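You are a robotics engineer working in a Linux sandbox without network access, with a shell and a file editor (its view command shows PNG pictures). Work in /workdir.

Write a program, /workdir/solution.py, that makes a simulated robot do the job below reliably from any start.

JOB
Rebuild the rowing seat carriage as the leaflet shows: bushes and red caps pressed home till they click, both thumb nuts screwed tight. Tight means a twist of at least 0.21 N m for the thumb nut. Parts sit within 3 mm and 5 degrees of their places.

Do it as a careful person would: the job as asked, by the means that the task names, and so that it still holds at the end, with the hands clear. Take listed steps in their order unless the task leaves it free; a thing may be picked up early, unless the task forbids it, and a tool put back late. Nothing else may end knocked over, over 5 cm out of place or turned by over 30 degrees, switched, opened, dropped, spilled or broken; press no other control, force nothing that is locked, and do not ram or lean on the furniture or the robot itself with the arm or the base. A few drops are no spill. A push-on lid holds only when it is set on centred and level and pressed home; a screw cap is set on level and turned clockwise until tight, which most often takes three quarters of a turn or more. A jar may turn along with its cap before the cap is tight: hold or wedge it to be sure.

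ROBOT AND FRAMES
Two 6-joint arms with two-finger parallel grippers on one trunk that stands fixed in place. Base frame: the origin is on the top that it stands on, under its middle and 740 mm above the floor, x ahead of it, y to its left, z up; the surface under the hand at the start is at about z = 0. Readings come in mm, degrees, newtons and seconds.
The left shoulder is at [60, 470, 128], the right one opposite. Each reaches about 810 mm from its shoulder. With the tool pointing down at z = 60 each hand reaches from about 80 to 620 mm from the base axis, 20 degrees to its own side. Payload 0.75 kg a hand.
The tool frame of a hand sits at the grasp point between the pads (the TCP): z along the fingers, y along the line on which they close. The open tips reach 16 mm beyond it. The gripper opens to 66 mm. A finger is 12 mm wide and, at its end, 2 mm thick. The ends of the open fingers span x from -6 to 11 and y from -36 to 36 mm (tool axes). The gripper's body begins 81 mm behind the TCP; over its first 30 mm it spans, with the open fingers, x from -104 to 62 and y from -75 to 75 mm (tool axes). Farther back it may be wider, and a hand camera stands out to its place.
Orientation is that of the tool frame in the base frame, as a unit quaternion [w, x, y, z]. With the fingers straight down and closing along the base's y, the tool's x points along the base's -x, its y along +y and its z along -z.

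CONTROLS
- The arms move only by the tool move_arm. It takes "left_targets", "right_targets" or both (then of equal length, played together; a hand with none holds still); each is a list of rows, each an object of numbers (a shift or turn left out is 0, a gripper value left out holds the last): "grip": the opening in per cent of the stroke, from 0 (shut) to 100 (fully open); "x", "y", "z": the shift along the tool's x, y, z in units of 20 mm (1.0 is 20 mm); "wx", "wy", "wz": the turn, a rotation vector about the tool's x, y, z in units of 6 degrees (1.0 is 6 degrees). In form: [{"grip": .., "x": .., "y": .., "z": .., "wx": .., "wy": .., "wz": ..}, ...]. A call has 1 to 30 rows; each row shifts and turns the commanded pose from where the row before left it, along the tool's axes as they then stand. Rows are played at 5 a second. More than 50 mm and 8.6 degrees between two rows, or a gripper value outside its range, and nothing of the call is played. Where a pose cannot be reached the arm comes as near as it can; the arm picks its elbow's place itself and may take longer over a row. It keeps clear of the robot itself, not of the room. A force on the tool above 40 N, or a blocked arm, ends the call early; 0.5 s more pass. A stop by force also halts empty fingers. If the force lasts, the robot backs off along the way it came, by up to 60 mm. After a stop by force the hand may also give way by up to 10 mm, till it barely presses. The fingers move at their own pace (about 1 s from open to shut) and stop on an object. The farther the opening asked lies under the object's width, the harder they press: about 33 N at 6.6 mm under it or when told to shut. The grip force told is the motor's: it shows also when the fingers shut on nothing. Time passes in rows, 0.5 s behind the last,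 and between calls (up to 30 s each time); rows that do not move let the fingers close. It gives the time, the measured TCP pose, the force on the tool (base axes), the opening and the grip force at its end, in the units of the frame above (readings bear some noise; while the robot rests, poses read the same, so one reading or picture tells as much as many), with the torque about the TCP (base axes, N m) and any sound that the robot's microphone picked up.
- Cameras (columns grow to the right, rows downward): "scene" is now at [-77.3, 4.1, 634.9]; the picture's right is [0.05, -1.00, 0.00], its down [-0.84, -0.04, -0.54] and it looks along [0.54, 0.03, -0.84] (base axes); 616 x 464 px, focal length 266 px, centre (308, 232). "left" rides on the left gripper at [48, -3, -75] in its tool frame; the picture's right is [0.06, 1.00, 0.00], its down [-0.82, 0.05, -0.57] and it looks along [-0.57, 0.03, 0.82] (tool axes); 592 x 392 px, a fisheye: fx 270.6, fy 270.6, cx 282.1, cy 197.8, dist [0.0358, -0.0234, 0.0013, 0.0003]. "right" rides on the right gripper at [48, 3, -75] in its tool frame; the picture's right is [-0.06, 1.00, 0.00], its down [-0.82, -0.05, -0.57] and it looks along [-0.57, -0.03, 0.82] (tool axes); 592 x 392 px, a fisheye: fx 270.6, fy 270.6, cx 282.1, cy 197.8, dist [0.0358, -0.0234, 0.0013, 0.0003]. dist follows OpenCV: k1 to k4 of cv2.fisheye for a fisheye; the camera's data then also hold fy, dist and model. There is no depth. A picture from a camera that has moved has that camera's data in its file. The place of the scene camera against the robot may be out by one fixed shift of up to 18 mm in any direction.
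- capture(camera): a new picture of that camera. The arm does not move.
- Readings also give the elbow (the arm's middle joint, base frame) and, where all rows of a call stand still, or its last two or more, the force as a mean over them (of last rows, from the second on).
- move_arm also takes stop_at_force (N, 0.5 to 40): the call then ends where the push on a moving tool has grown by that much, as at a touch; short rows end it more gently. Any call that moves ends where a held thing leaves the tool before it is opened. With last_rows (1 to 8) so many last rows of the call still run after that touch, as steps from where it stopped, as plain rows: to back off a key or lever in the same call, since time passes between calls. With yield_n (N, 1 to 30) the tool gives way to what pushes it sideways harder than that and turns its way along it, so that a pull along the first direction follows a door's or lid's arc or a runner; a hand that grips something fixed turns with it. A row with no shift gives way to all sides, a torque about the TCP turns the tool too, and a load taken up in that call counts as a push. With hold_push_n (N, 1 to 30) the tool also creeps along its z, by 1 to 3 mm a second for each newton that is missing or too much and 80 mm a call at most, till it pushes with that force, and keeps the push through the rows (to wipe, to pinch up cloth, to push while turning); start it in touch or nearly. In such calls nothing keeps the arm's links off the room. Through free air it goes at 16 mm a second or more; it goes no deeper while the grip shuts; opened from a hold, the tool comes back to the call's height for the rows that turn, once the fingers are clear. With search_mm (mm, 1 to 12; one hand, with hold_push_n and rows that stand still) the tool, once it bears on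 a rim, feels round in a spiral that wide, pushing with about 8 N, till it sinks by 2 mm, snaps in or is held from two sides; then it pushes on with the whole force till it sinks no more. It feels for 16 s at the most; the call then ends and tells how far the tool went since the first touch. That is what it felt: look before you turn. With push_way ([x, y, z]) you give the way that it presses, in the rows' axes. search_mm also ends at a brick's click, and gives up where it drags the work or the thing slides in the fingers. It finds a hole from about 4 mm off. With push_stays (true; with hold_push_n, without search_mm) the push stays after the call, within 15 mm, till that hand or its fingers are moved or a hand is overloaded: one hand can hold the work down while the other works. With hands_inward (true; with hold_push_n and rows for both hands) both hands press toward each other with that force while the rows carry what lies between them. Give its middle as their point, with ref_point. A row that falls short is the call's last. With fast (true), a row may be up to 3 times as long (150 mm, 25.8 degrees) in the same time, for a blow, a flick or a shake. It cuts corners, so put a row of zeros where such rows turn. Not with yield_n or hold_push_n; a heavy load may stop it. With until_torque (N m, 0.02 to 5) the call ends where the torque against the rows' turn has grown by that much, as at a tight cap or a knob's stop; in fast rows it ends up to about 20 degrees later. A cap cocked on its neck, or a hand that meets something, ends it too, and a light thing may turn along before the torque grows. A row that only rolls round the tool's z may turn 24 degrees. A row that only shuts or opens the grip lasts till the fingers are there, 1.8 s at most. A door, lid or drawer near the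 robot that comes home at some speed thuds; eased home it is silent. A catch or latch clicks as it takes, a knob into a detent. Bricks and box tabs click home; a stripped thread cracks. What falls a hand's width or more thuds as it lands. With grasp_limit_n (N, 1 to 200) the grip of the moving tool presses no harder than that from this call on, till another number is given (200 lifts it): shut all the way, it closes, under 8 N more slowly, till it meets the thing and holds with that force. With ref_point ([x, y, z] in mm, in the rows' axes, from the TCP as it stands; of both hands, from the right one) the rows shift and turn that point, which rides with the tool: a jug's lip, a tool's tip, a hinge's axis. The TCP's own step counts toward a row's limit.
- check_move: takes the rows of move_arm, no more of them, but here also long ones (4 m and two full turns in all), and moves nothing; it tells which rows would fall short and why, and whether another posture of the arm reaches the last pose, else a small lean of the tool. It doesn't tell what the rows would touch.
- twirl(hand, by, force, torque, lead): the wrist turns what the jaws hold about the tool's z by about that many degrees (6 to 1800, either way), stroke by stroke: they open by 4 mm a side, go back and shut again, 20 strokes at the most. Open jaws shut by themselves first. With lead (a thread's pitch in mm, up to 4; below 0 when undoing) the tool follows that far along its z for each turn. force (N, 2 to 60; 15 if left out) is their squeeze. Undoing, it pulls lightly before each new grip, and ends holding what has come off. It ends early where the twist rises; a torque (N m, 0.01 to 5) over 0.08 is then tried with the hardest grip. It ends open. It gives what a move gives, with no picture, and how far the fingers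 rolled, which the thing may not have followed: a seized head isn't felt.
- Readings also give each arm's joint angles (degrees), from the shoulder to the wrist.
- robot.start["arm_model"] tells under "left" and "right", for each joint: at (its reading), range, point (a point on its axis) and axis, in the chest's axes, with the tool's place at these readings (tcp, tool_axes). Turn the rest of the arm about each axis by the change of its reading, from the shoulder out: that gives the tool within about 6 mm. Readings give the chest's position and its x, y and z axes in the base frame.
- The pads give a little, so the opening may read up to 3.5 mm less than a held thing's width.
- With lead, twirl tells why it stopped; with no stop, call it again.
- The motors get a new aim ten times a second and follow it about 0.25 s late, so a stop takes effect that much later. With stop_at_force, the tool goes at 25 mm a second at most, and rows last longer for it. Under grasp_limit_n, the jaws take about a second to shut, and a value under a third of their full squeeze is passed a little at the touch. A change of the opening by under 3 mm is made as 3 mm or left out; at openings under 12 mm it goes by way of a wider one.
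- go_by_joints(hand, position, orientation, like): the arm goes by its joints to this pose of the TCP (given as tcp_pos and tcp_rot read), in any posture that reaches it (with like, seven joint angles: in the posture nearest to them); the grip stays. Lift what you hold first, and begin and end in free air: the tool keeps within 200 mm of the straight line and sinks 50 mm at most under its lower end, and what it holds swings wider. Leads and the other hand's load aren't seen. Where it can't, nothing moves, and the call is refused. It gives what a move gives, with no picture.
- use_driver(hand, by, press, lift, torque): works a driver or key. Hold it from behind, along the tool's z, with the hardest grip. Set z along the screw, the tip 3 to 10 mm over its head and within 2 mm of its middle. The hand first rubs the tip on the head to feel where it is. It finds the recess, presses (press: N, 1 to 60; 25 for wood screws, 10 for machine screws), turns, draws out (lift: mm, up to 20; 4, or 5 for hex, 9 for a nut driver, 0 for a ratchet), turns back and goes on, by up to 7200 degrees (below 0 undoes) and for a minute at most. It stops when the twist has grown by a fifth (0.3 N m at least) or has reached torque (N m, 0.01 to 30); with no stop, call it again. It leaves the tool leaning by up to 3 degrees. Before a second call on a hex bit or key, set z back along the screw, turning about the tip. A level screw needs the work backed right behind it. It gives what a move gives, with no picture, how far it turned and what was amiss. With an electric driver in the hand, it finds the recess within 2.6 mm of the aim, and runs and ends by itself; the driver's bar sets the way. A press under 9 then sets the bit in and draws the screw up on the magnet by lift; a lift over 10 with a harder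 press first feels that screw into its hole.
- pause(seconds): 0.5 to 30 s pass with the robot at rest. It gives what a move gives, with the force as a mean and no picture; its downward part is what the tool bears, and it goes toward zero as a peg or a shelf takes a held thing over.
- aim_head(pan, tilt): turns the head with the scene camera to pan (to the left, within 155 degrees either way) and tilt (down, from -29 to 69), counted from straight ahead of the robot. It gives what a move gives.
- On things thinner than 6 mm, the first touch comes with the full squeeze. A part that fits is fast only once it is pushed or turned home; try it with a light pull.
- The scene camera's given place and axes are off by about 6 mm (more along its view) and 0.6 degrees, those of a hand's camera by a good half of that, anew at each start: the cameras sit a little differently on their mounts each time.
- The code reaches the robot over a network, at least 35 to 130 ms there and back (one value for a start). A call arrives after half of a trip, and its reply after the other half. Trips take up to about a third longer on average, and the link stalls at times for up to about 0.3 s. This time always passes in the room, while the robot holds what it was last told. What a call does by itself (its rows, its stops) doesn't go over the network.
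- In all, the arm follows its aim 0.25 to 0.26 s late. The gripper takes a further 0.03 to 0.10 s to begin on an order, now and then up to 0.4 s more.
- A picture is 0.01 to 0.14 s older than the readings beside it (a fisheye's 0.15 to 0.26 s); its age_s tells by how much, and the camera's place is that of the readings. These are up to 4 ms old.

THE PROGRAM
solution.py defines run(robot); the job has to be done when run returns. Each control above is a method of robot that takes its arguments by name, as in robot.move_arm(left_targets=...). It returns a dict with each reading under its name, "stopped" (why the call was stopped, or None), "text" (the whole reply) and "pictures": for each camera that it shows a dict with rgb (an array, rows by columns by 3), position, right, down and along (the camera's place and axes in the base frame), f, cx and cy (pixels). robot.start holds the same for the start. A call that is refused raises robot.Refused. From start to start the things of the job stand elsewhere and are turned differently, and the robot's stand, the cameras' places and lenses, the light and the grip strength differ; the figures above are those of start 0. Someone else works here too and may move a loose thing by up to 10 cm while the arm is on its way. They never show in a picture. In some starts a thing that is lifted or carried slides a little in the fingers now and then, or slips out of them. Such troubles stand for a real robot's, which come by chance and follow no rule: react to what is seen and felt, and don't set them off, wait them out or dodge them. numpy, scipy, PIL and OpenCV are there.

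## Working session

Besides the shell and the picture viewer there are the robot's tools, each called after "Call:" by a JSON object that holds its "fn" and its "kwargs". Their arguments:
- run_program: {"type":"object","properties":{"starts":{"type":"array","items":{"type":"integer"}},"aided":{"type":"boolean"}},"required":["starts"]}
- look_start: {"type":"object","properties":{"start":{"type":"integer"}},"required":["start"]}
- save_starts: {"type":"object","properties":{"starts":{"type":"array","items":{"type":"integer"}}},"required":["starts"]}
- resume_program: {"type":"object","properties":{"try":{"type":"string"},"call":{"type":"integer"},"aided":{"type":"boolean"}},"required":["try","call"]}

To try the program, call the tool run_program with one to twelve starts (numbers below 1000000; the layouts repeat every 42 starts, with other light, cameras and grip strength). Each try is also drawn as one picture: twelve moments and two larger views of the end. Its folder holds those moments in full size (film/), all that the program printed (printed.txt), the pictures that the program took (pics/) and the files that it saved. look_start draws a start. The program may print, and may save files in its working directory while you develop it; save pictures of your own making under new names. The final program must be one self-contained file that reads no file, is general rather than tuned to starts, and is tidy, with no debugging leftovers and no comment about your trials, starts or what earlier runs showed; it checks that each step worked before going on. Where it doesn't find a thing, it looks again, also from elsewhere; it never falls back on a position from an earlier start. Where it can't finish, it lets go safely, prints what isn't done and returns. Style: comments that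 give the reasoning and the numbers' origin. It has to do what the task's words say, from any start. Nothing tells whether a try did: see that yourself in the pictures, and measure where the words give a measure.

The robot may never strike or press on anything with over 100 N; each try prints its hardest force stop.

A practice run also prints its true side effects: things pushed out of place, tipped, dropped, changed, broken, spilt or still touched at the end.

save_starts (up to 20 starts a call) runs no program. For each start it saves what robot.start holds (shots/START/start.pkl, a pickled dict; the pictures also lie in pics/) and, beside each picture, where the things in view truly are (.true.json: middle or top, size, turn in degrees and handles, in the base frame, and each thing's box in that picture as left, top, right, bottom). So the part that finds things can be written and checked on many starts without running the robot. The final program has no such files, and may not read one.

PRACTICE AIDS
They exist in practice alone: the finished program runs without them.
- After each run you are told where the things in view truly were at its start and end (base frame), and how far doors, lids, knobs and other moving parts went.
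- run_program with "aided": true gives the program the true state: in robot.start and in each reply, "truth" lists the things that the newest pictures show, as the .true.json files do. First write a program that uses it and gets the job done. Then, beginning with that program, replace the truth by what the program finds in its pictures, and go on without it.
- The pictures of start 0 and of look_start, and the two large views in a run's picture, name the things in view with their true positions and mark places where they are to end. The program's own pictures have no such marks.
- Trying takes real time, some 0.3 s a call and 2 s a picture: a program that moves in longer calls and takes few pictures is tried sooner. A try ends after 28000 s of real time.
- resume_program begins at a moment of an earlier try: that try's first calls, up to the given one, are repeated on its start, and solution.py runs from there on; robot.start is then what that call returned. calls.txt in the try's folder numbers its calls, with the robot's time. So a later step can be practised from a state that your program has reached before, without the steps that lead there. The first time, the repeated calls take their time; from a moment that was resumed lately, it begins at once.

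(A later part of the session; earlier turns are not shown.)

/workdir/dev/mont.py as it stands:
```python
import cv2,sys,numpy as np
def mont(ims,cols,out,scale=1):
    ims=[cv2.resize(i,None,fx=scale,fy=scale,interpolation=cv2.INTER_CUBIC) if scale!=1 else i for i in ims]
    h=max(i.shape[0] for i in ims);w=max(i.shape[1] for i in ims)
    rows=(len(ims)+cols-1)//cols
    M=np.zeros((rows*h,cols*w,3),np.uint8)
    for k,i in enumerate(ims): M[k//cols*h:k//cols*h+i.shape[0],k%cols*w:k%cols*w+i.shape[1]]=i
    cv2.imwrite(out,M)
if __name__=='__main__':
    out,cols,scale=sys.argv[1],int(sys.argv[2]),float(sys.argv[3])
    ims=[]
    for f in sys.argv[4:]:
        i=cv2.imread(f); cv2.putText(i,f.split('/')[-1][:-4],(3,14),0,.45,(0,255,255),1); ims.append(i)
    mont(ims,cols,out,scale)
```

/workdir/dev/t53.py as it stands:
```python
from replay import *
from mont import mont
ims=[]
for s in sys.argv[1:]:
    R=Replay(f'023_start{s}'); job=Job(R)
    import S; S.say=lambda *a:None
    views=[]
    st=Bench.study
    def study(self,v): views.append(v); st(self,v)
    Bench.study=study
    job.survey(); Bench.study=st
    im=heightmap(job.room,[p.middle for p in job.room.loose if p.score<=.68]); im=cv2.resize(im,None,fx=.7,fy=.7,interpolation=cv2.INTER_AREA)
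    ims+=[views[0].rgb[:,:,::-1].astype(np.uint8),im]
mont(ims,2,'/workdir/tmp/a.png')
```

```bash
cd /workdir; grep "loose" runs/024_start38/notes.txt | head -3 | cut -c1-900; awk '/STEP 5/{f=1} /TROUBLE/{if(f) exit} f{print}' runs/024_start38/notes.txt | cut -c1-210 | grep -v "settle" | head -40; cd dev; sed -i 's/023_start/024_start/' t53.py; python3 t53.py 38 36
```

```text
[4 p1 t5] loose side plate [ 436. -416.] 0 1.00; push cap [  62. -217.] 0 0.98; thumb nut [ 208. -425.] 0 0.96; spacer sleeve [166. 179.] 0 0.96; push cap [ 130. -176.] 0 0.95; bronze bush [582. 171.] 0 0.94; thumb nut [ 201. -266.] 0 0.93; spacer ring [154. 136.] 0 0.92; spacer ring [438. 206.] 0 0.92; bronze bush [429. -50.] 0 0.91; seat roller [236. 162.] 0 0.90; spacer sleeve [ 412. -232.] 0 0.86; guide roller [362. 168.] 0 0.82; guide roller [310. 297.] 0 0.80; seat roller [-13. 212.] 0 0.80; guide roller [416. 419.] 0 0.60;
[18 p7 t39] loose side plate [ 440. -420.] 0 1.00; push cap [  67. -220.] 0 0.98; thumb nut [ 214. -428.] 0 0.97; push cap [ 136. -178.] 0 0.96; spacer sleeve [172. 177.] 0 0.96; bronze bush [589. 169.] 0 0.94; thumb nut [ 207. -270.] 0 0.94; spacer ring [160. 134.] 0 0.93; spacer ring [445. 204.] 0 0.92; bronze bush [435. -53.] 0 0.91; seat roller [242. 159.] 0 0.91; spacer sleeve [ 418. -235.] 0 0.87; guide roller [368. 166.] 0 0.82; guide roller [318. 294.] 0 0.81; seat roller [ -6. 209.] 0 0.80;
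[214 p53 t366] loose side plate [ 440. -420.] 0 1.00; push cap [  69. -218.] 0 0.98; spacer sleeve [173. 178.] 0 0.97; thumb nut [ 215. -427.] 0 0.96; push cap [ 137. -178.] 0 0.96; bronze bush [588. 170.] 67 0.94; thumb nut [ 208. -269.] 0 0.93; spacer sleeve [ 420. -234.] 0 0.88; guide roller [318. 295.] 0 0.82; guide roller [369. 167.] 0 0.82;
[205 p49 t347] STEP 5 bronze bush
[205 p49 t347] candidate bronze bush 7.77 left [592.8 169.5   8. ] [0. 0. 1.] 0.95 90.57 -24
[208 p50 t358]    sees
[208 p50 t358] candidate bronze bush 32.58 left [592.8 169.5   8. ] [0. 0. 1.] 0.95 90.57 -24
[210 p51 t360]    sees
[210 p51 t360] candidate bronze bush 57.58 left [592.8 169.5   8. ] [0. 0. 1.] 0.95 90.57 -24
[212 p52 t362]    sees bronze bush [592.8 169.5   8. ] 0 0.95;
[214 p53 t366] loose side plate [ 440. -420.] 0 1.00; push cap [  69. -218.] 0 0.98; spacer sleeve [173. 178.] 0 0.97; thumb nut [ 215. -427.] 0 0.96; push cap [ 137. -178.] 0 0.96; bronze bush [588. 170.] 67 0
[214 p53 t366] candidate bronze bush 78.37 left [321.8 363.2  11.1] [0.9 0.  0.4] 0.23 0.00 -40
[216 p54 t371]    sees bronze bush [292.  506.2  11.1] 67 0.37; bronze bush [588.  169.5  11.1] 67 0.94; bronze bush [321.8 363.2  11.1] 67 0.23; bronze bush [414.2 481.5  11.1] 67 0.22; bronze bush [441.5 513.
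[216 p54 t371] candidate bronze bush 78.59 left [414.2 481.5  11.1] [-0.8  0.5  0.4] 0.22 150.00 -40
[217 p55 t371]    sees bronze bush [292.  506.2  11.1] 67 0.36; bronze bush [588.  169.5  11.1] 67 0.94; bronze bush [321.8 363.2  11.1] 67 0.23; bronze bush [414.2 481.5  11.1] 67 0.22; bronze bush [441.5 513.
[217 p55 t371] candidate bronze bush 78.62 left [441.5 513.5  11.1] [-0.8  0.5  0.4] 0.22 150.00 -40
[218 p56 t371]    sees bronze bush [292.  507.   11.1] 67 0.36; bronze bush [588.  169.5  11.1] 67 0.94; bronze bush [321.8 363.2  11.1] 67 0.23; bronze bush [414.2 481.5  11.1] 67 0.22; bronze bush [441.5 513.
[220 p57 t376] loose side plate [ 440. -420.] 0 1.00; push cap [  69. -218.] 0 0.98; spacer sleeve [173. 178.] 0 0.97; thumb nut [ 215. -427.] 0 0.96; push cap [ 137. -178.] 0 0.95; bronze bush [590. 170.] 0 0.
[222 p58 t382]    sees bronze bush [590.5 169.8   8. ] 0 0.95; bronze bush [321.  363.2  11.1] 67 0.24; bronze bush [440.  512.   11.1] 67 0.22;
[224 p59 t388]    sees bronze bush [590.5 169.8   8. ] 0 0.95; bronze bush [321.  363.2  11.1] 67 0.24; bronze bush [440.  512.   11.1] 67 0.22;
[226 p60 t392]    sees bronze bush [590.5 169.8   8. ] 0 0.95; bronze bush [321.  363.2  11.1] 67 0.24; bronze bush [440.  512.   11.1] 67 0.22;
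[228 p61 t394]    sees bronze bush [590.5 169.8   8. ] 0 0.95; bronze bush [321.  363.2  11.1] 67 0.24; bronze bush [440.  512.   11.1] 67 0.22;
[230 p62 t397]    sees bronze bush [590.5 169.8   8. ] 0 0.95; bronze bush [321.  363.2  11.1] 67 0.24; bronze bush [440.  512.   11.1] 67 0.22;
[232 p63 t400]    sees bronze bush [590.5 169.8   8. ] 0 0.95; bronze bush [321.  363.2  11.1] 67 0.24; bronze bush [440.  512.   11.1] 67 0.22;
[234 p64 t404]    sees bronze bush [590.5 169.8   8. ] 0 0.95; bronze bush [321.  363.2  11.1] 67 0.24; bronze bush [440.  512.   11.1] 67 0.22;
[236 p65 t406]    sees bronze bush [590.5 169.8   8. ] 0 0.95; bronze bush [321.  363.2  11.1] 67 0.24; bronze bush [440.  512.   11.1] 67 0.22;
[238 p66 t410]    sees bronze bush [590.5 169.8   8. ] 0 0.95; bronze bush [321.  363.2  11.1] 67 0.24; bronze bush [440.  512.   11.1] 67 0.22;
[240 p67 t413]    sees bronze bush [590.5 169.8   8. ] 0 0.95; bronze bush [321.  363.2  11.1] 67 0.24; bronze bush [440.  512.   11.1] 67 0.22;
[243 p68 t420]    sees bronze bush [590.5 169.8   8. ] 0 0.95; bronze bush [321.  363.2  11.1] 67 0.24; bronze bush [440.  512.   11.1] 67 0.22;
[246 p69 t424]    sees bronze bush [404.8 362.5  11.1] 67 0.22; bronze bush [590.5 169.8   8. ] 0 0.95; bronze bush [321.  363.2  11.1] 67 0.24; bronze bush [440.  512.   11.1] 67 0.22;
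[246 p69 t424] candidate bronze bush 78.42 left [404.8 362.5  11.1] [0.9 0.2 0.4] 0.22 15.00 -40
[248 p70 t428]    sees bronze bush [404.8 362.5  11.1] 67 0.22; bronze bush [590.5 169.8   8. ] 0 0.95; bronze bush [321.  363.2  11.1] 67 0.24; bronze bush [440.  512.   11.1] 67 0.22;
[251 p71 t435]    sees bronze bush [404.8 362.5  11.1] 67 0.22; bronze bush [590.5 169.8   8. ] 0 0.95; bronze bush [321.  363.2  11.1] 67 0.24; bronze bush [440.  512.   11.1] 67 0.22;
[254 p72 t443]    sees bronze bush [404.8 362.5  11.1] 67 0.22; bronze bush [590.5 169.8   8. ] 0 0.95; bronze bush [321.  363.2  11.1] 67 0.24; bronze bush [440.  512.   11.1] 67 0.22;
[257 p73 t448]    sees bronze bush [591.2 172.8   8. ] 0 0.92; bronze bush [404.8 362.5  11.1] 67 0.22; bronze bush [321.  363.2  11.1] 67 0.24; bronze bush [440.  512.   11.1] 67 0.22;
[260 p74 t457]    sees bronze bush [591.2 172.8   8. ] 0 0.92; bronze bush [404.8 362.5  11.1] 67 0.22; bronze bush [321.  363.2  11.1] 67 0.24; bronze bush [440.  512.   11.1] 67 0.22;
[262 p75 t462]    sees bronze bush [591.2 172.8   8. ] 0 0.92; bronze bush [404.8 362.5  11.1] 67 0.22; bronze bush [321.  363.2  11.1] 67 0.24; bronze bush [440.  512.   11.1] 67 0.22;
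[264 p76 t466]    sees bronze bush [591.2 172.8   8. ] 0 0.92; bronze bush [404.8 362.5  11.1] 67 0.22; bronze bush [321.  363.2  11.1] 67 0.24; bronze bush [440.  512.   11.1] 67 0.22;
[266 p77 t468]    sees bronze bush [591.2 172.8   8. ] 0 0.92; bronze bush [404.8 362.5  11.1] 67 0.22; bronze bush [321.  363.2  11.1] 67 0.24; bronze bush [440.  512.   11.1] 67 0.22;
[269 p78 t474]    sees bronze bush [591.2 172.8   8. ] 0 0.92; bronze bush [404.8 362.5  11.1] 67 0.22; bronze bush [321.  363.2  11.1] 67 0.24; bronze bush [440.  512.   11.1] 67 0.22;
[271 p79 t478]    sees bronze bush [591.2 172.8   8. ] 0 0.92; bronze bush [404.8 362.5  11.1] 67 0.22; bronze bush [321.  363.2  11.1] 67 0.24; bronze bush [440.  512.   11.1] 67 0.22;
[274 p80 t486]    sees bronze bush [591.2 172.8   8. ] 0 0.92; bronze bush [404.8 362.5  11.1] 67 0.22; bronze bush [321.  363.2  11.1] 67 0.24; bronze bush [440.  512.   11.1] 67 0.22;
[277 p81 t496]    sees bronze bush [591.2 172.8   8. ] 0 0.92; bronze bush [404.8 362.5  11.1] 67 0.22; bronze bush [321.  363.2  11.1] 67 0.24; bronze bush [440.  512.   11.1] 67 0.22;
```

View /workdir/tmp/a.png

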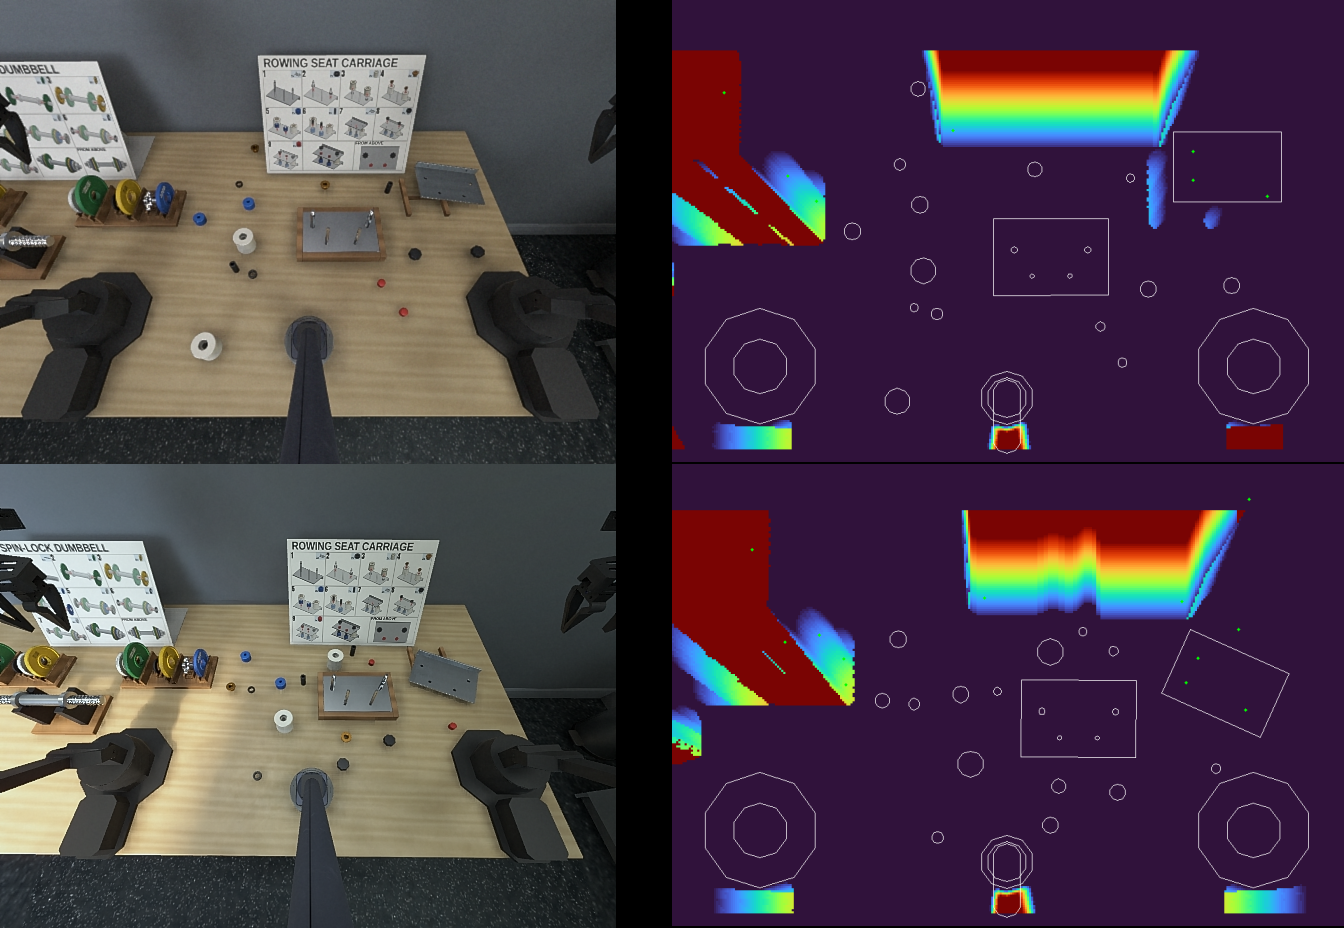

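```bash
cd /workdir; ls; wc -l src/*; cat src/70_job*
```

```text
build.py
dev
pics
runs
shots
solution.py
src
src_ctx3
src_run020
src_run023
src_run024
start0
tmp
    91 src/10_base.py
   223 src/20_view.py
   409 src/30_arm.py
    90 src/40_things.py
   200 src/45_parts.py
    53 src/47_plate.py
   223 src/50_room.py
   381 src/60_hand.py
   591 src/70_job.py
  2261 total


# ------------------------------------------------------------------ fetching parts

class Bench:
    """Both hands and what they know of the table: finds a part and gets it into the right hand."""

    def __init__(self, robot):
        self.robot, self.belief = robot, Belief()
        self.room = Room(self.belief)
        self.left, self.right = self.hands = [Hand(robot, hand, self.room) for hand in ("left", "right")]
        self.failed = []        # the places where going for the wanted part has come to nothing

    def scene_pose(self, stated, state):
        return nudge(stated, state[self.belief.at["scene"]])

    def scene(self):
        return View(self.robot.capture(camera="scene")["pictures"]["scene"])

    def survey(self):
        """Find the frame and the parts, and learn the errors of both arms."""
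        belief = self.belief
        for hand in self.hands:
            hand.find_fingers(self.robot.start["pictures"][hand.hand])
            hand.jump(hand.home)
        for pan, tilt in ((0, 60), (-15, 52), (15, 66)):
            self.robot.aim_head(pan=pan, tilt=tilt)
            view = self.scene()
            rough = spot_frame(view)
            if rough is not None:
                break
        else:
            raise Trouble("the frame is not in sight")
        belief.mean[belief.at["frame"]] = rough

        def place_of(state):
            return invert(self.scene_pose(view.pose, state)) @ belief.frame(state)

        start = search_edges(view, DECK_EDGES, place_of, belief.mean, belief.cov, greyness(view), (4, 3, 2))
        fit = fit_edges(view, lambda _: DECK_EDGES, place_of, belief.mean, belief.cov, (3, 2, 1.5), to_wood, start)
        say("scene frame", fit.share, fit.state[:9])  #DEV
        belief.mean, belief.cov = fit.state, fit.cov
        self.study(view)
        for hand in self.hands:
            hand.get_bearings()
            hand.rest()
        self.study(view)

    def study(self, scene):
        """List the parts and map the table anew from a picture of the scene camera."""
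        room, view = self.room, scene.without([])
        view.pose = self.scene_pose(scene.pose, self.belief.mean)
        room.clear()
        if not room.lid and not self.holder(PLATE):
            off_tray = (abs(carry(invert(self.belief.frame()), GROUND)[..., :2]) > TRAY_HALF).any(-1)
            place = spot_plate(view, off_tray & (length(GROUND - self.right.chain.shoulder) < 720))
            room.loose += [] if place is None else [Part(PLATE, place)]
        room.notice(view)
        room.carve(view)
        say("loose", *[f"{p.kind.name} {p.middle[:2].round()} {off_upright(p.axis):.0f} {p.score:.2f};" for p in room.loose if p.score > .5])  #DEV

    def overview(self):
        for hand in self.hands:
            hand.rest()
        self.study(self.scene())

    def holder(self, kind):
        return next((hand for hand in self.hands if hand.load is not None and hand.load.kind is kind), None)

    def use(self, hand):
        """Only one arm is over the table at a time."""
        (self.left if hand is self.right else self.right).rest()
        return hand

    def take_note(self, view):
        self.room.notice(view, 320)
        self.room.carve(view, 330)
        say("   sees", *[f"{p.kind.name} {p.middle} {off_upright(p.axis):.0f} {p.score:.2f};" for p in self.room.loose if p.close or p.kind in self.room.upset])  #DEV

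    def look_round(self, point, aside=0.0):
        """Look down on a place with the nearer hand, or with the right one wherever that reaches."""
        hand = self.right if length(point[:2] - self.right.chain.shoulder[:2]) < 600 else self.left
        view = self.use(hand).look_down(point * [1, 1, 0], 175, aside)
        # What seemed to be clutter from afar may turn out to be open table with the part on it.
        self.room.carve(view, 330)
        self.take_note(view)

    def search(self, kind):
        """Ever wider looks for a part that is missing; yields after each."""
        self.overview()
        yield True
        self.room.upset.add(kind)
        self.overview()
        yield True
        middle = self.belief.frame()[:3, 3]
        spots = [spot for spot in GROUND[15::35, 20::35].reshape(-1, 3) if self.room.on_table(spot)]
        for point, aside in [(middle, 70), (middle, -70), *sorted(zip(spots, repeat(0)), key=lambda item: length(item[0] - middle))]:
            self.look_round(point, aside)
            yield True
        self.failed.clear()

    def failures(self, part):
        return sum(length(part.middle - place) < 12 + part.kind.radius for place in self.failed)

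    def candidate(self, kind):
        """The part of this kind that is easiest to take, the hand for it, and the grasp's yaw and tilt; or None."""
        best = 80, None
        for hand, part in product((self.right, self.left), self.room.loose):
            cell = cells_of(part.middle)
            if part.kind is kind and (part.sure or self.room.top[cell]) and not (part.close and self.room.clutter[cell]):
                # The left hand has to pass the part on, a poor match may be no part at all,
                # and one that has fallen on the frame is in the way.
                doubt = 25 * self.failures(part) + (0 if part.sure else 30 * ramp(part.score, 0.7, 0.4))
                in_the_way = part.middle[2] > DECK and part.score > 0.75
                extra = 3 * (hand is self.left) + doubt - 8 * part.close - 20 * in_the_way
                cost, *grasp = hand.best_grasp(part, best[0] - extra)
                if grasp[0] is not None:
                    best = cost + extra, (part, hand, *grasp)
        if best[1]: say("candidate", kind.name, best[0], best[1][1].hand, best[1][0].middle, best[1][0].axis, best[1][0].score, *best[1][2:])  #DEV
        return best[1]

    def measure(self, view, part):
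        """Refine the pose of a part that lies loose. Gives the share of its edges that fit."""
        kind, upset = part.kind, part.kind in self.room.upset

        def fitted(place):
            start = Part(kind, place)
            spread = [4, 4, 2, 6, 6, 12] if start.lies else [4, 4, 2, 0.3, 0.3, 10 if kind.flutes else 0]
            place, share = fit_part(view, view.pose, start, spread)
            return share * (0.5 if upset and wrong_end(view, view.pose, kind, place) else 1), place

        # A part that may have fallen is tried the other way round, and then in every attitude.
        others = [[part.end_for_end()] * (not (kind.reversible or part.ends_known)),
                  [part.resting(axes, view.pose[:3, 3]) for axes in kind.attitudes(30)]]
        share, place = fitted(part.place)
        for starts, enough, better in zip(others * upset, (1, 0.72), (0.04, 0.12)):
            if starts and share < enough:
                other = max(map(fitted, starts), key=lambda fit: fit[0])
                say("   other", share, other[0], other[1][:3, 2])  #DEV
                share, place = other if other[0] > share + better else (share, place)
        say("   near", share, step_to(place, part.place))  #DEV
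        if share > 0.45:
            part.place, part.ends_known = place, share > 0.62
        return share

    def go_for(self, part, hand, yaw, tilt):
        """One step toward a round part: a look from near, or a look from nearer still and the grasp.

        False if the step has shown nothing that is worth going on with.
        """
        kind = part.kind
        self.use(hand)
        if not part.close:
            self.take_note(hand.look_from(hand.above(part, hand.grasp(part, yaw, min(tilt, 24)), 85 - kind.height)))
            return any(other.close and other.kind is kind and length(other.middle - part.middle) < 30
                       for other in self.room.loose)
        share = self.measure(hand.look_from(hand.above(part, hand.grasp(part, yaw, tilt), 22), kind.opening), part)
        # A part that may lie any way is matched more easily by chance. In poor light the edges may
        # never be clear; the part's colour has then placed it well enough.
        if share < (0.6 if part.lies else 0.45) and not (self.failures(part) > 1 and part.score > 0.75):
            part.close = False
            return False
        _, *grasp = hand.best_grasp(part)
        if grasp[0] is None:
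            return False
        tool, axis = hand.grasp(part, *grasp), part.axis
        # The arm's errors change with its posture, so a grasp from elsewhere needs a look of its own.
        if length(step_to(tool, hand.tool())[3:]) > 50:
            self.measure(hand.look_from(hand.above(part, tool, 22), kind.opening), part)
            if part.axis @ axis < 0.9:
                return False
            tool = hand.grasp(part, grasp[0] + part.lies * wrap(heading(part.axis) - heading(axis)), grasp[1])
        hand.take(part, tool)
        self.room.loose.remove(part)
        hand.withdraw(25)
        return True

    def pick(self, kind):
        """Take a round part of this kind with either hand."""
        search = self.search(kind)
        for _ in range(80):
            choice, worthwhile = self.candidate(kind), False
            if choice is None:
                if next(search, False):
                    continue
                break
            try:
                worthwhile = self.go_for(*choice)
            finally:
                if not worthwhile:
                    self.failed.append(choice[0].middle)
                    if self.failures(choice[0]) > 1:
                        self.room.upset.add(kind)
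            if self.holder(kind):
                return
        raise Trouble(f"no {kind.name} is found within reach")

    def pick_plate(self):
        """Find out which side the plate's flange is on and how it leans, and take it by the flange."""
        hand = self.use(self.right)
        for aside in (0, 60, -60, 120):
            part = next((part for part in self.room.loose if part.kind is PLATE), None)
            if part is not None:
                view = hand.look_down(part.middle, 190, aside)
                part.place, share = max((fit_part(view, view.pose, Part(PLATE, part.place @ pose(axes=turn(Z * yaw))),
                                                  [8, 8, 8, 6, 6, 4], reaches=(12, 8, 5, 3, 2)) for yaw in (0, 180)),
                                        key=lambda fit: fit[1])
                say("   plate", share, part.middle, part.axis * 57.3, heading(part.place[:3, 0]))  #DEV
                if share > 0.72:
                    break
            self.overview()
        else:
            raise Trouble("the side plate is not found")
        part.close = True
        self.take_note(view)
        cost, *grasp = hand.best_grasp(part)
        say("candidate plate", cost, *grasp)  #DEV
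        if grasp[0] is None:
            raise Trouble("the side plate is out of reach")
        view = hand.look_from(hand.above(part, hand.grasp(part, *grasp), 25), PLATE.opening)
        place, share = fit_part(view, view.pose, part, [3, 3, 3, 2, 2, 1])
        say("   near", share, step_to(place, part.place))  #DEV
        if share < 0.6:
            raise Trouble("the side plate is no longer where it was")
        part.place = place
        hand.take(part, hand.grasp(part, *grasp))
        self.room.loose.remove(part)
        hand.withdraw(50)

    def hand_over(self, hand):
        """Put the held part down where the right hand can best take it."""
        spots = GROUND[::5, ::5].reshape(-1, 3)
        spots = spots[(length(spots - self.right.chain.shoulder) < 570) & (length(spots - hand.chain.shoulder) < 700)]
        spots = spots[self.room.on_table(spots)]
        # A gripper that is tilted far needs more room.
        askew = abs(hand.skew(hand.load.kind, hand.load.axis)) > 20
        room = self.room.clearance(spots[:, None] + (60 if askew else 15) * spokes(8) + 5 * Z).min(1)
        way = length(spots - hand.tool()[:3, 3]) + length(spots - self.belief.frame()[:3, 3])
        points, best, wanted = gripper_points(round(hand.width + 11)), (80, None), 1.2
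        for index in np.argsort(way + 20 * (40 - room))[:60]:
            tools = {yaw: hand.setting_down(spots[index], yaw) for yaw in range(0, 360, 30)}
            costs = sorted((hand.awkwardness(tool, points) + (40 - room[index]) / 8, yaw) for yaw, tool in tools.items())
            for cost, yaw in costs:
                part = hand.as_left(tools[yaw])
                more, *grasp = self.right.best_grasp(part, best[0] - cost)
                if grasp[0] is not None:
                    best, wanted = (cost + more, (spots[index], yaw)), 7 if part.lies else 1.2
                if not part.lies:
                    break
            if best[0] < wanted:
                break
        if best[1] is None:
            raise Trouble("no free place to put a part down")
        say("hand over", *best)  #DEV
        hand.put_down(*best[1])

    def fetch(self, kind):
        """Get a part of this kind into the right hand, held from straight above."""
        for _ in range(8):
            if not self.holder(kind):
                self.pick_plate() if kind is PLATE else self.pick(kind)
            hand = self.use(self.holder(kind))
            hand.look()
            if kind is PLATE or (hand is self.right and off_upright(-hand.load.axis) < 8):
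                return
            self.hand_over(hand)
        raise Trouble(f"could not get a good hold of a {kind.name}")


# ------------------------------------------------------------------ the job

# seat is the height of a part's underside when it is home; until it is pressed or screwed it stands higher by 'proud'.
Step = namedtuple("Step", "kind pin seat proud")
STEPS = [Step(kind, pin, seat, proud) for kind, pins, seat, proud in (
    (RING, AXLES, DECK, 0), (SEAT_ROLLER, AXLES, 36, 0), (BUSH, AXLES, 74, 10), (GUIDE_ROLLER, THIN_PINS, DECK, 0),
    (SLEEVE, THIN_PINS, 50, 0), (PLATE, [ALL_PINS], 90.5, 0), (NUT, AXLES, 94.5, 6.5), (CAP, THIN_PINS, 94.5, 6)) for pin in pins]


class Job(Bench):
    """The leaflet's steps, each done with the right hand, which alone reaches all four pins."""

    PRESS = 38.0        # just under the force at which the robot ends a move
    TWIST = 0.38        # 0.21 N m are asked for; the wrist's friction adds 0.06 to the reading, and its noise 0.04
    THREAD = 1700.0     # the degrees from the start of a nut's thread to its seat

    def on_pin(self, step, height, yaw=0.0):
        return self.belief.frame() @ pose([step.pin.x, step.pin.y, height], turn(Z * yaw))

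    def holding_at(self, step, height, yaw):
        """The tool pose in which the held part is on its pin at this height."""
        return self.on_pin(step, height, yaw) @ invert(self.right.load.place)
< truncated lines 317-325 >
...it has not worked.
        """
        hand, points = self.right, gripper_points(round(opening))
        inward = heading(self.belief.frame()[:3, 3] - self.on_pin(step, 0)[:3, 3])

        def cost(yaw):
            tool = tool_at(yaw)
            facing = heading(-tool[:3, 0])
            again = sum(abs(wrap(facing - other)) < 40 for other in tried)
            # A nut needs enough roll ahead of it to take its thread before it is first let go.
            wound = max(hand.chain.angles(tool)[5] + 30, 0) / 50 if step.kind is NUT and hand.load else 0
            return (hand.awkwardness(tool, points, step.pin, (0, 25, step.pin.top - step.seat + 20))
                    + abs(wrap(facing - inward)) / 150 + 2 * again + wound)

        return min(range(0, 360, 15), key=cost)

    def aim(self, step):
        """Bring the held part to just above its pin. Gives its turn about the pin."""
        hand, top = self.right, step.pin.top
        if step.kind is PLATE:
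            # The plate hides what is under it, so the look is taken with it held off to one side.
            yaw, aside = 0, -80 * self.belief.frame()[:3, 0]
        else:
            yaw = self.best_yaw(step, lambda yaw: self.holding_at(step, step.seat, yaw), hand.width + 11, self.tried)
            aside = 0
        hand.travel(hand.nearest(shifted(self.holding_at(step, top + 22, yaw), aside)))
        self.tried.append(heading(-hand.tool()[:3, 0]))
        self.belief.loosen("frame", [0.5, 0.5, 0.3])
        if not hand.see_frame(hand.look()):
            raise Trouble("the frame is not seen where it was")
        if step.kind is PLATE:
            hand.settle(self.holding_at(step, top + 18, yaw), 3)
            hand.look()
        hand.settle(hand.raised(self.holding_at(step, top, yaw), 7))
        return yaw

    def feel_for_pin(self, push):
        self.right.play([{}] * 3, hold_push_n=push, search_mm=4)
        say("   search", self.right.reading["stopped"], *[l for l in self.right.reading["text"].splitlines() if "first touch" in l or "heard" in l], invert(self.belief.frame())[:3] @ self.right.carried.place[:, 3])  #DEV
        self.right.check_load()

    def lower(self, step, yaw):
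        """Lower the held part over its pin as far as it slides."""
        hand, plate = self.right, step.kind is PLATE
        bores = [[pin.x, pin.y, 0] for pin in AXLES + THIN_PINS] if plate else [[0, 0, 0]]
        low = max(step.pin.smooth, step.seat + step.proud + 3)
        for attempt in range(2 if plate else 4):
            if attempt:
                self.feel_for_pin(8)
            hand.reach(self.holding_at(step, step.seat + step.proud - 2, yaw), 4, force=10 if plate else 14)
            if plate or hand.carried.place[2, 3] > low:
                # What rests on a pin's end or shoulder twists in the pads, which only the camera can tell.
                hand.look()
            if carry(hand.carried.place, bores)[:, 2].max() < low:
                return
        raise Trouble(f"the {step.kind.name} does not go over its pin")

    def push_on(self, step, yaw):
        """Push the held cap on. The arm gives by up to 25 mm under the full force, so the aim lies that much deeper."""
        hand = self.right
        hand.reach(self.holding_at(step, step.seat - 25, yaw), 27, self.PRESS)
        if not hand.clicked and hand.carried.place[2, 3] > step.seat + step.proud + 2:
            self.feel_for_pin(15)

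    def start_thread(self, step, yaw):
        """Set the held nut on its axle, lean on it lightly, and turn it about its own axis to take the thread."""
        hand = self.right
        hand.reach(self.holding_at(step, step.seat, yaw), 2, force=5)
        height, path = hand.carried.place[2, 3] - 3, [hand.angles]
        by = min(200, 150 - hand.angles[5])
        for turned in np.linspace(0, by, int(abs(by) / 8) + 2):
            path.append(hand.spared(hand.solve(self.holding_at(step, height, yaw - turned)), path[-1], np.array([1.5, 2])))
        hand.follow(path[1:2])
        hand.follow(path[2:], until_torque=self.TWIST)
        self.turned += hand.angles[5] - path[0][5]
        say("   thread", self.turned, hand.reading["stopped"], carry(invert(self.belief.frame()), hand.carried.place[:3, 3]))  #DEV
        # A nut that has taken its thread stands on the axle's middle. Any other would fall when it is let go.
        view, lid = hand.look(), self.room.lid.place
        plate, share = fit_part(view, view.pose, Part(PLATE, self.belief.frame() @ lid), [3, 3, 3, 0.7, 0.7, 0.7])
        x, y, z = carry(lid @ invert(plate), hand.carried.place[:3, 3])
        say("   on axle", share, np.array([x - step.pin.x, y - step.pin.y, z]))  #DEV
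        if self.turned < 250 and np.hypot(x - step.pin.x, y - step.pin.y) > (3 if share > 0.55 else 5.5):
            hand.roll(-self.turned - 5, 12)
            raise Trouble("the thumb nut has not taken its thread")

    def tighten(self):
        """Turn on in small steps, as the wrist adds up to 0.3 N m a degree. True once the twist reads enough twice."""
        hand, firm = self.right, 0
        for _ in range(32):
            if firm < 2 and hand.angles[5] < 168:
                hand.roll(0 if firm else 0.8)
                firm = firm + 1 if hand.twist > self.TWIST else 0
                say("   tighten", hand.angles[5], hand.twist)  #DEV
        return firm == 2

    def screw(self, step):
        """Screw down the nut that is between the fingers, stroke by stroke. True once it is tight."""
        hand = self.right
        for _ in range(9):
            # Going back by whole flutes, the pads meet the knob as they left it.
            hand.grip(NUT.opening - 2)
            hand.roll(-45 * ((hand.angles[5] + 168) // 45))
            facing = heading(-hand.tool()[:3, 0])
            hand.settle(pose(self.on_pin(step, step.seat + 14 + TIP)[:3, 3], leaning(facing)), 1)
            hand.grip(0)
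            if not hand.holds(NUT):
                break
            # A stop takes 0.3 s, so the stroke that may reach the seat is a slow one.
            before = hand.angles[5]
            free = hand.roll(150 - before, 24 if self.turned < self.THREAD - 450 else 9, until_torque=0.2)
            tight = not free and self.tighten()
            self.turned += hand.angles[5] - before
            say("   stroke", self.turned, free, tight, hand.width, 100 * hand.reading["right_torque"][2], *[l for l in hand.reading["text"].splitlines() if "heard" in l])  #DEV
            if tight:
                return True
        return False

    def put_on(self, step, yaw):
        """Bring the held part down on its pin, let it go, and note whether it was felt or heard to be home."""
        hand, kind = self.right, step.kind
        hand.clicked = False
        {NUT: self.start_thread, CAP: self.push_on}.get(kind, self.lower)(step, yaw)
        height, hand.load = hand.carried.place[2, 3], None
        self.home = hand.clicked if step.proud else height < step.seat + 5
        self.mount(step)
        if kind is NUT:
            self.home = self.screw(step)
        hand.grip(kind.opening - 1)
        clear = max(step.pin.top, max(height, step.seat) + kind.height) + (48 if kind is PLATE else 22)
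        hand.withdraw(clear - carry(hand.tool(), TIP * Z)[2])

    def mount(self, step):
        self.mounted = Part(step.kind, pose([step.pin.x, step.pin.y, step.seat]))
        self.room.fitted.append(self.mounted)

    def unmount(self):
        self.room.fitted.remove(self.mounted)
        self.mounted = None

    def press(self, step):
        """Press a bush or a cap home with the fingertips. True if it clicked."""
        hand, top = self.right, step.seat + step.kind.height
        # On a bush the tips stand on the flange, either side of the axle's end.
        opening = 17 if step.kind is BUSH else 6
        yaw = self.best_yaw(step, lambda yaw: self.tips_at(step, top, yaw), opening, ())
        hand.travel(hand.nearest(self.tips_at(step, top + step.proud + 22, yaw)), opening)
        hand.settle(hand.raised(self.tips_at(step, top + step.proud, yaw), 7))
        hand.clicked = False
        hand.reach(self.tips_at(step, top - 25, yaw), 26, self.PRESS)
        hand.withdraw(top + step.proud + 25 - carry(hand.tool(), TIP * Z)[2])
        return hand.clicked

    def see_on_pin(self, view, step, heights, spread):
        """The best fit, as (share, Part), of a part that stands on its pin at about one of these heights."""
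        fits = [(0, None)]
        for height in heights:
            place, share = fit_part(view, view.pose, Part(step.kind, self.on_pin(step, height)), spread)
            say("   check", share, step_to(place, self.on_pin(step, step.seat)))  #DEV
            if length(place[:2, 3] - self.on_pin(step, 0)[:2, 3]) < 5:
                fits.append((share, Part(step.kind, place)))
        return max(fits, key=lambda fit: fit[0])

    def inspect(self, step):
        """The part that is seen on a pin, or None. Looks from a second and third side if need be."""
        hand, kind, tried, views = self.right, step.kind, [], []
        spread = np.array([1.5, 1.5, 4, 2, 2, 1] if kind is PLATE else [1, 1, 4, 0.3, 0.3, 10 if kind.flutes else 0])
        for look in range(3):
            if look or length(hand.tool()[:2, 3] - self.on_pin(step, 0)[:2, 3]) > 70:
                yaw = self.best_yaw(step, lambda yaw: self.tips_at(step, 125, yaw), STROKE, tried)
                height = 200 if kind is PLATE else step.pin.top + kind.height / 2 + 37
                views.append(hand.look_from(self.tips_at(step, height, yaw)))
            else:
                if hand.width < kind.opening - 3:
                    hand.grip(STROKE)
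                views.append(hand.look())
            tried.append(heading(-hand.tool()[:3, 0]))
            share, part = self.see_on_pin(views[-1], step, (step.seat, step.seat + (step.proud or 10)), spread)
            if share > 0.5:
                return part
        # It may have cocked and stuck farther up. So loose a fit has to hold in two views.
        heights = np.arange(step.pin.top - 4, step.seat, -13)
        fits = sorted((self.see_on_pin(view, step, heights, spread + [1.5, 1.5, 3, 9, 9, 0]) for view in views),
                      key=lambda fit: -fit[0])
        (best, part), (second, other) = fits[:2]
        return part if best > 0.6 and second > 0.45 and length(part.middle - other.middle) < 8 else None

    def secure(self, step):
        """See that the part on a pin is down on its seat and, where it has to be, pressed or screwed fast."""
        kind = step.kind
        if kind is BUSH and not self.home:
            self.home = self.press(step)
        for attempt in range(4):
            part = self.inspect(step)
            if part is None and self.home:
                return
            if part is None:
                self.unmount()
                self.room.upset.add(kind)
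                raise Trouble(f"the {kind.name} is not on its pin")
            # The eye judges a height to about 3 mm, so it overrules the hand only where it clearly differs.
            high = carry(part.place, kind.hull)[:, 2].max() - step.seat - kind.height
            if (self.home and high < 7) or (not step.proud and high < 4):
                return
            if kind not in (BUSH, CAP):
                self.regrip(step, part)
            elif high < 3 and attempt > 1:
                # What is low and has stayed silent under two more full pushes has clicked unheard.
                return
            else:
                self.home = self.press(step)
        raise Trouble(f"the {kind.name} does not go home")

    def regrip(self, step, part):
        """Take a part again that has stuck on its pin or is not yet tight, and go on with it."""
        hand = self.right
        yaw = (hand.best_grasp(part)[1] if step.kind is PLATE else
               self.best_yaw(step, lambda yaw: hand.grasp(part, yaw, 0), step.kind.opening))
        tool = hand.grasp(part, yaw, 0)
        hand.travel(hand.nearest(hand.above(part, tool, max(25, step.pin.top + 20 - part.middle[2]))), step.kind.opening)
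        hand.take(part, tool)
        self.unmount()
        self.put_on(step, heading((invert(self.belief.frame()) @ part.place)[:3, 0]) * (step.kind is not PLATE))

    def recover(self, step):
        """Get the hands clear after a mishap, and find out where things now are."""
        fell = None
        for hand in self.hands:
            if hand.load is not None and not hand.holds(hand.load.kind):
                fell, hand.load = hand.carried, None
                self.room.upset.add(fell.kind)
            hand.get_clear()
        if fell and self.mounted is None and length(fell.middle[:2] - self.on_pin(step, 0)[:2, 3]) < 80:
            self.use(self.right)
            if self.inspect(step):
                self.mount(step)
        if self.mounted is not None or self.holder(PLATE):
            return
        if self.right.load is not None and self.tried:
            # If it fails from two sides, the fault is more likely in the hold than in the aim.
            if len(self.tried) % 2 == 0:
                self.hand_over(self.right)
            self.right.get_bearings()
            return
        self.overview()
        if fell:
            self.look_round(fell.middle)

    def do(self, step):
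        self.mounted, self.home, self.tried, self.turned = None, False, [], 0.0
        self.failed, trouble = [], None
        for _ in range(10):
            try:
                if trouble:
                    self.recover(step)
                if self.mounted is None:
                    self.fetch(step.kind)
                    self.turned = 0.0
                    self.put_on(step, self.aim(step))
                self.secure(step)
                return
            except (Trouble, self.robot.Refused) as error:
                trouble = error
                say("TROUBLE", error)  #DEV
        raise Trouble(trouble)

    def finish(self):
        """Put back what is still held, and take both hands away."""
        for hand in self.hands:
            with suppress(Trouble, self.robot.Refused):
                if hand.load is not None:
                    self.use(hand).put_back()
        for hand in self.hands:
            with suppress(Trouble, self.robot.Refused):
                if self.room.field is not None:
                    hand.rest()


def run(robot):
    robot = logged(robot)  #DEV
    job, done = Job(robot), 0
    try:
        job.survey()
        for step in STEPS:
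            say("STEP", done, step.kind.name); checkpoint(job, done)  #DEV
            job.do(step)
            done += 1
            if step.kind is PLATE:
                # What lay under the plate is now in sight.
                job.overview()
    except (Trouble, robot.Refused) as trouble:
        print(f"Stopped: {trouble}. Not done: {', '.join(step.kind.name for step in STEPS[done:])}.")
    job.finish()
```

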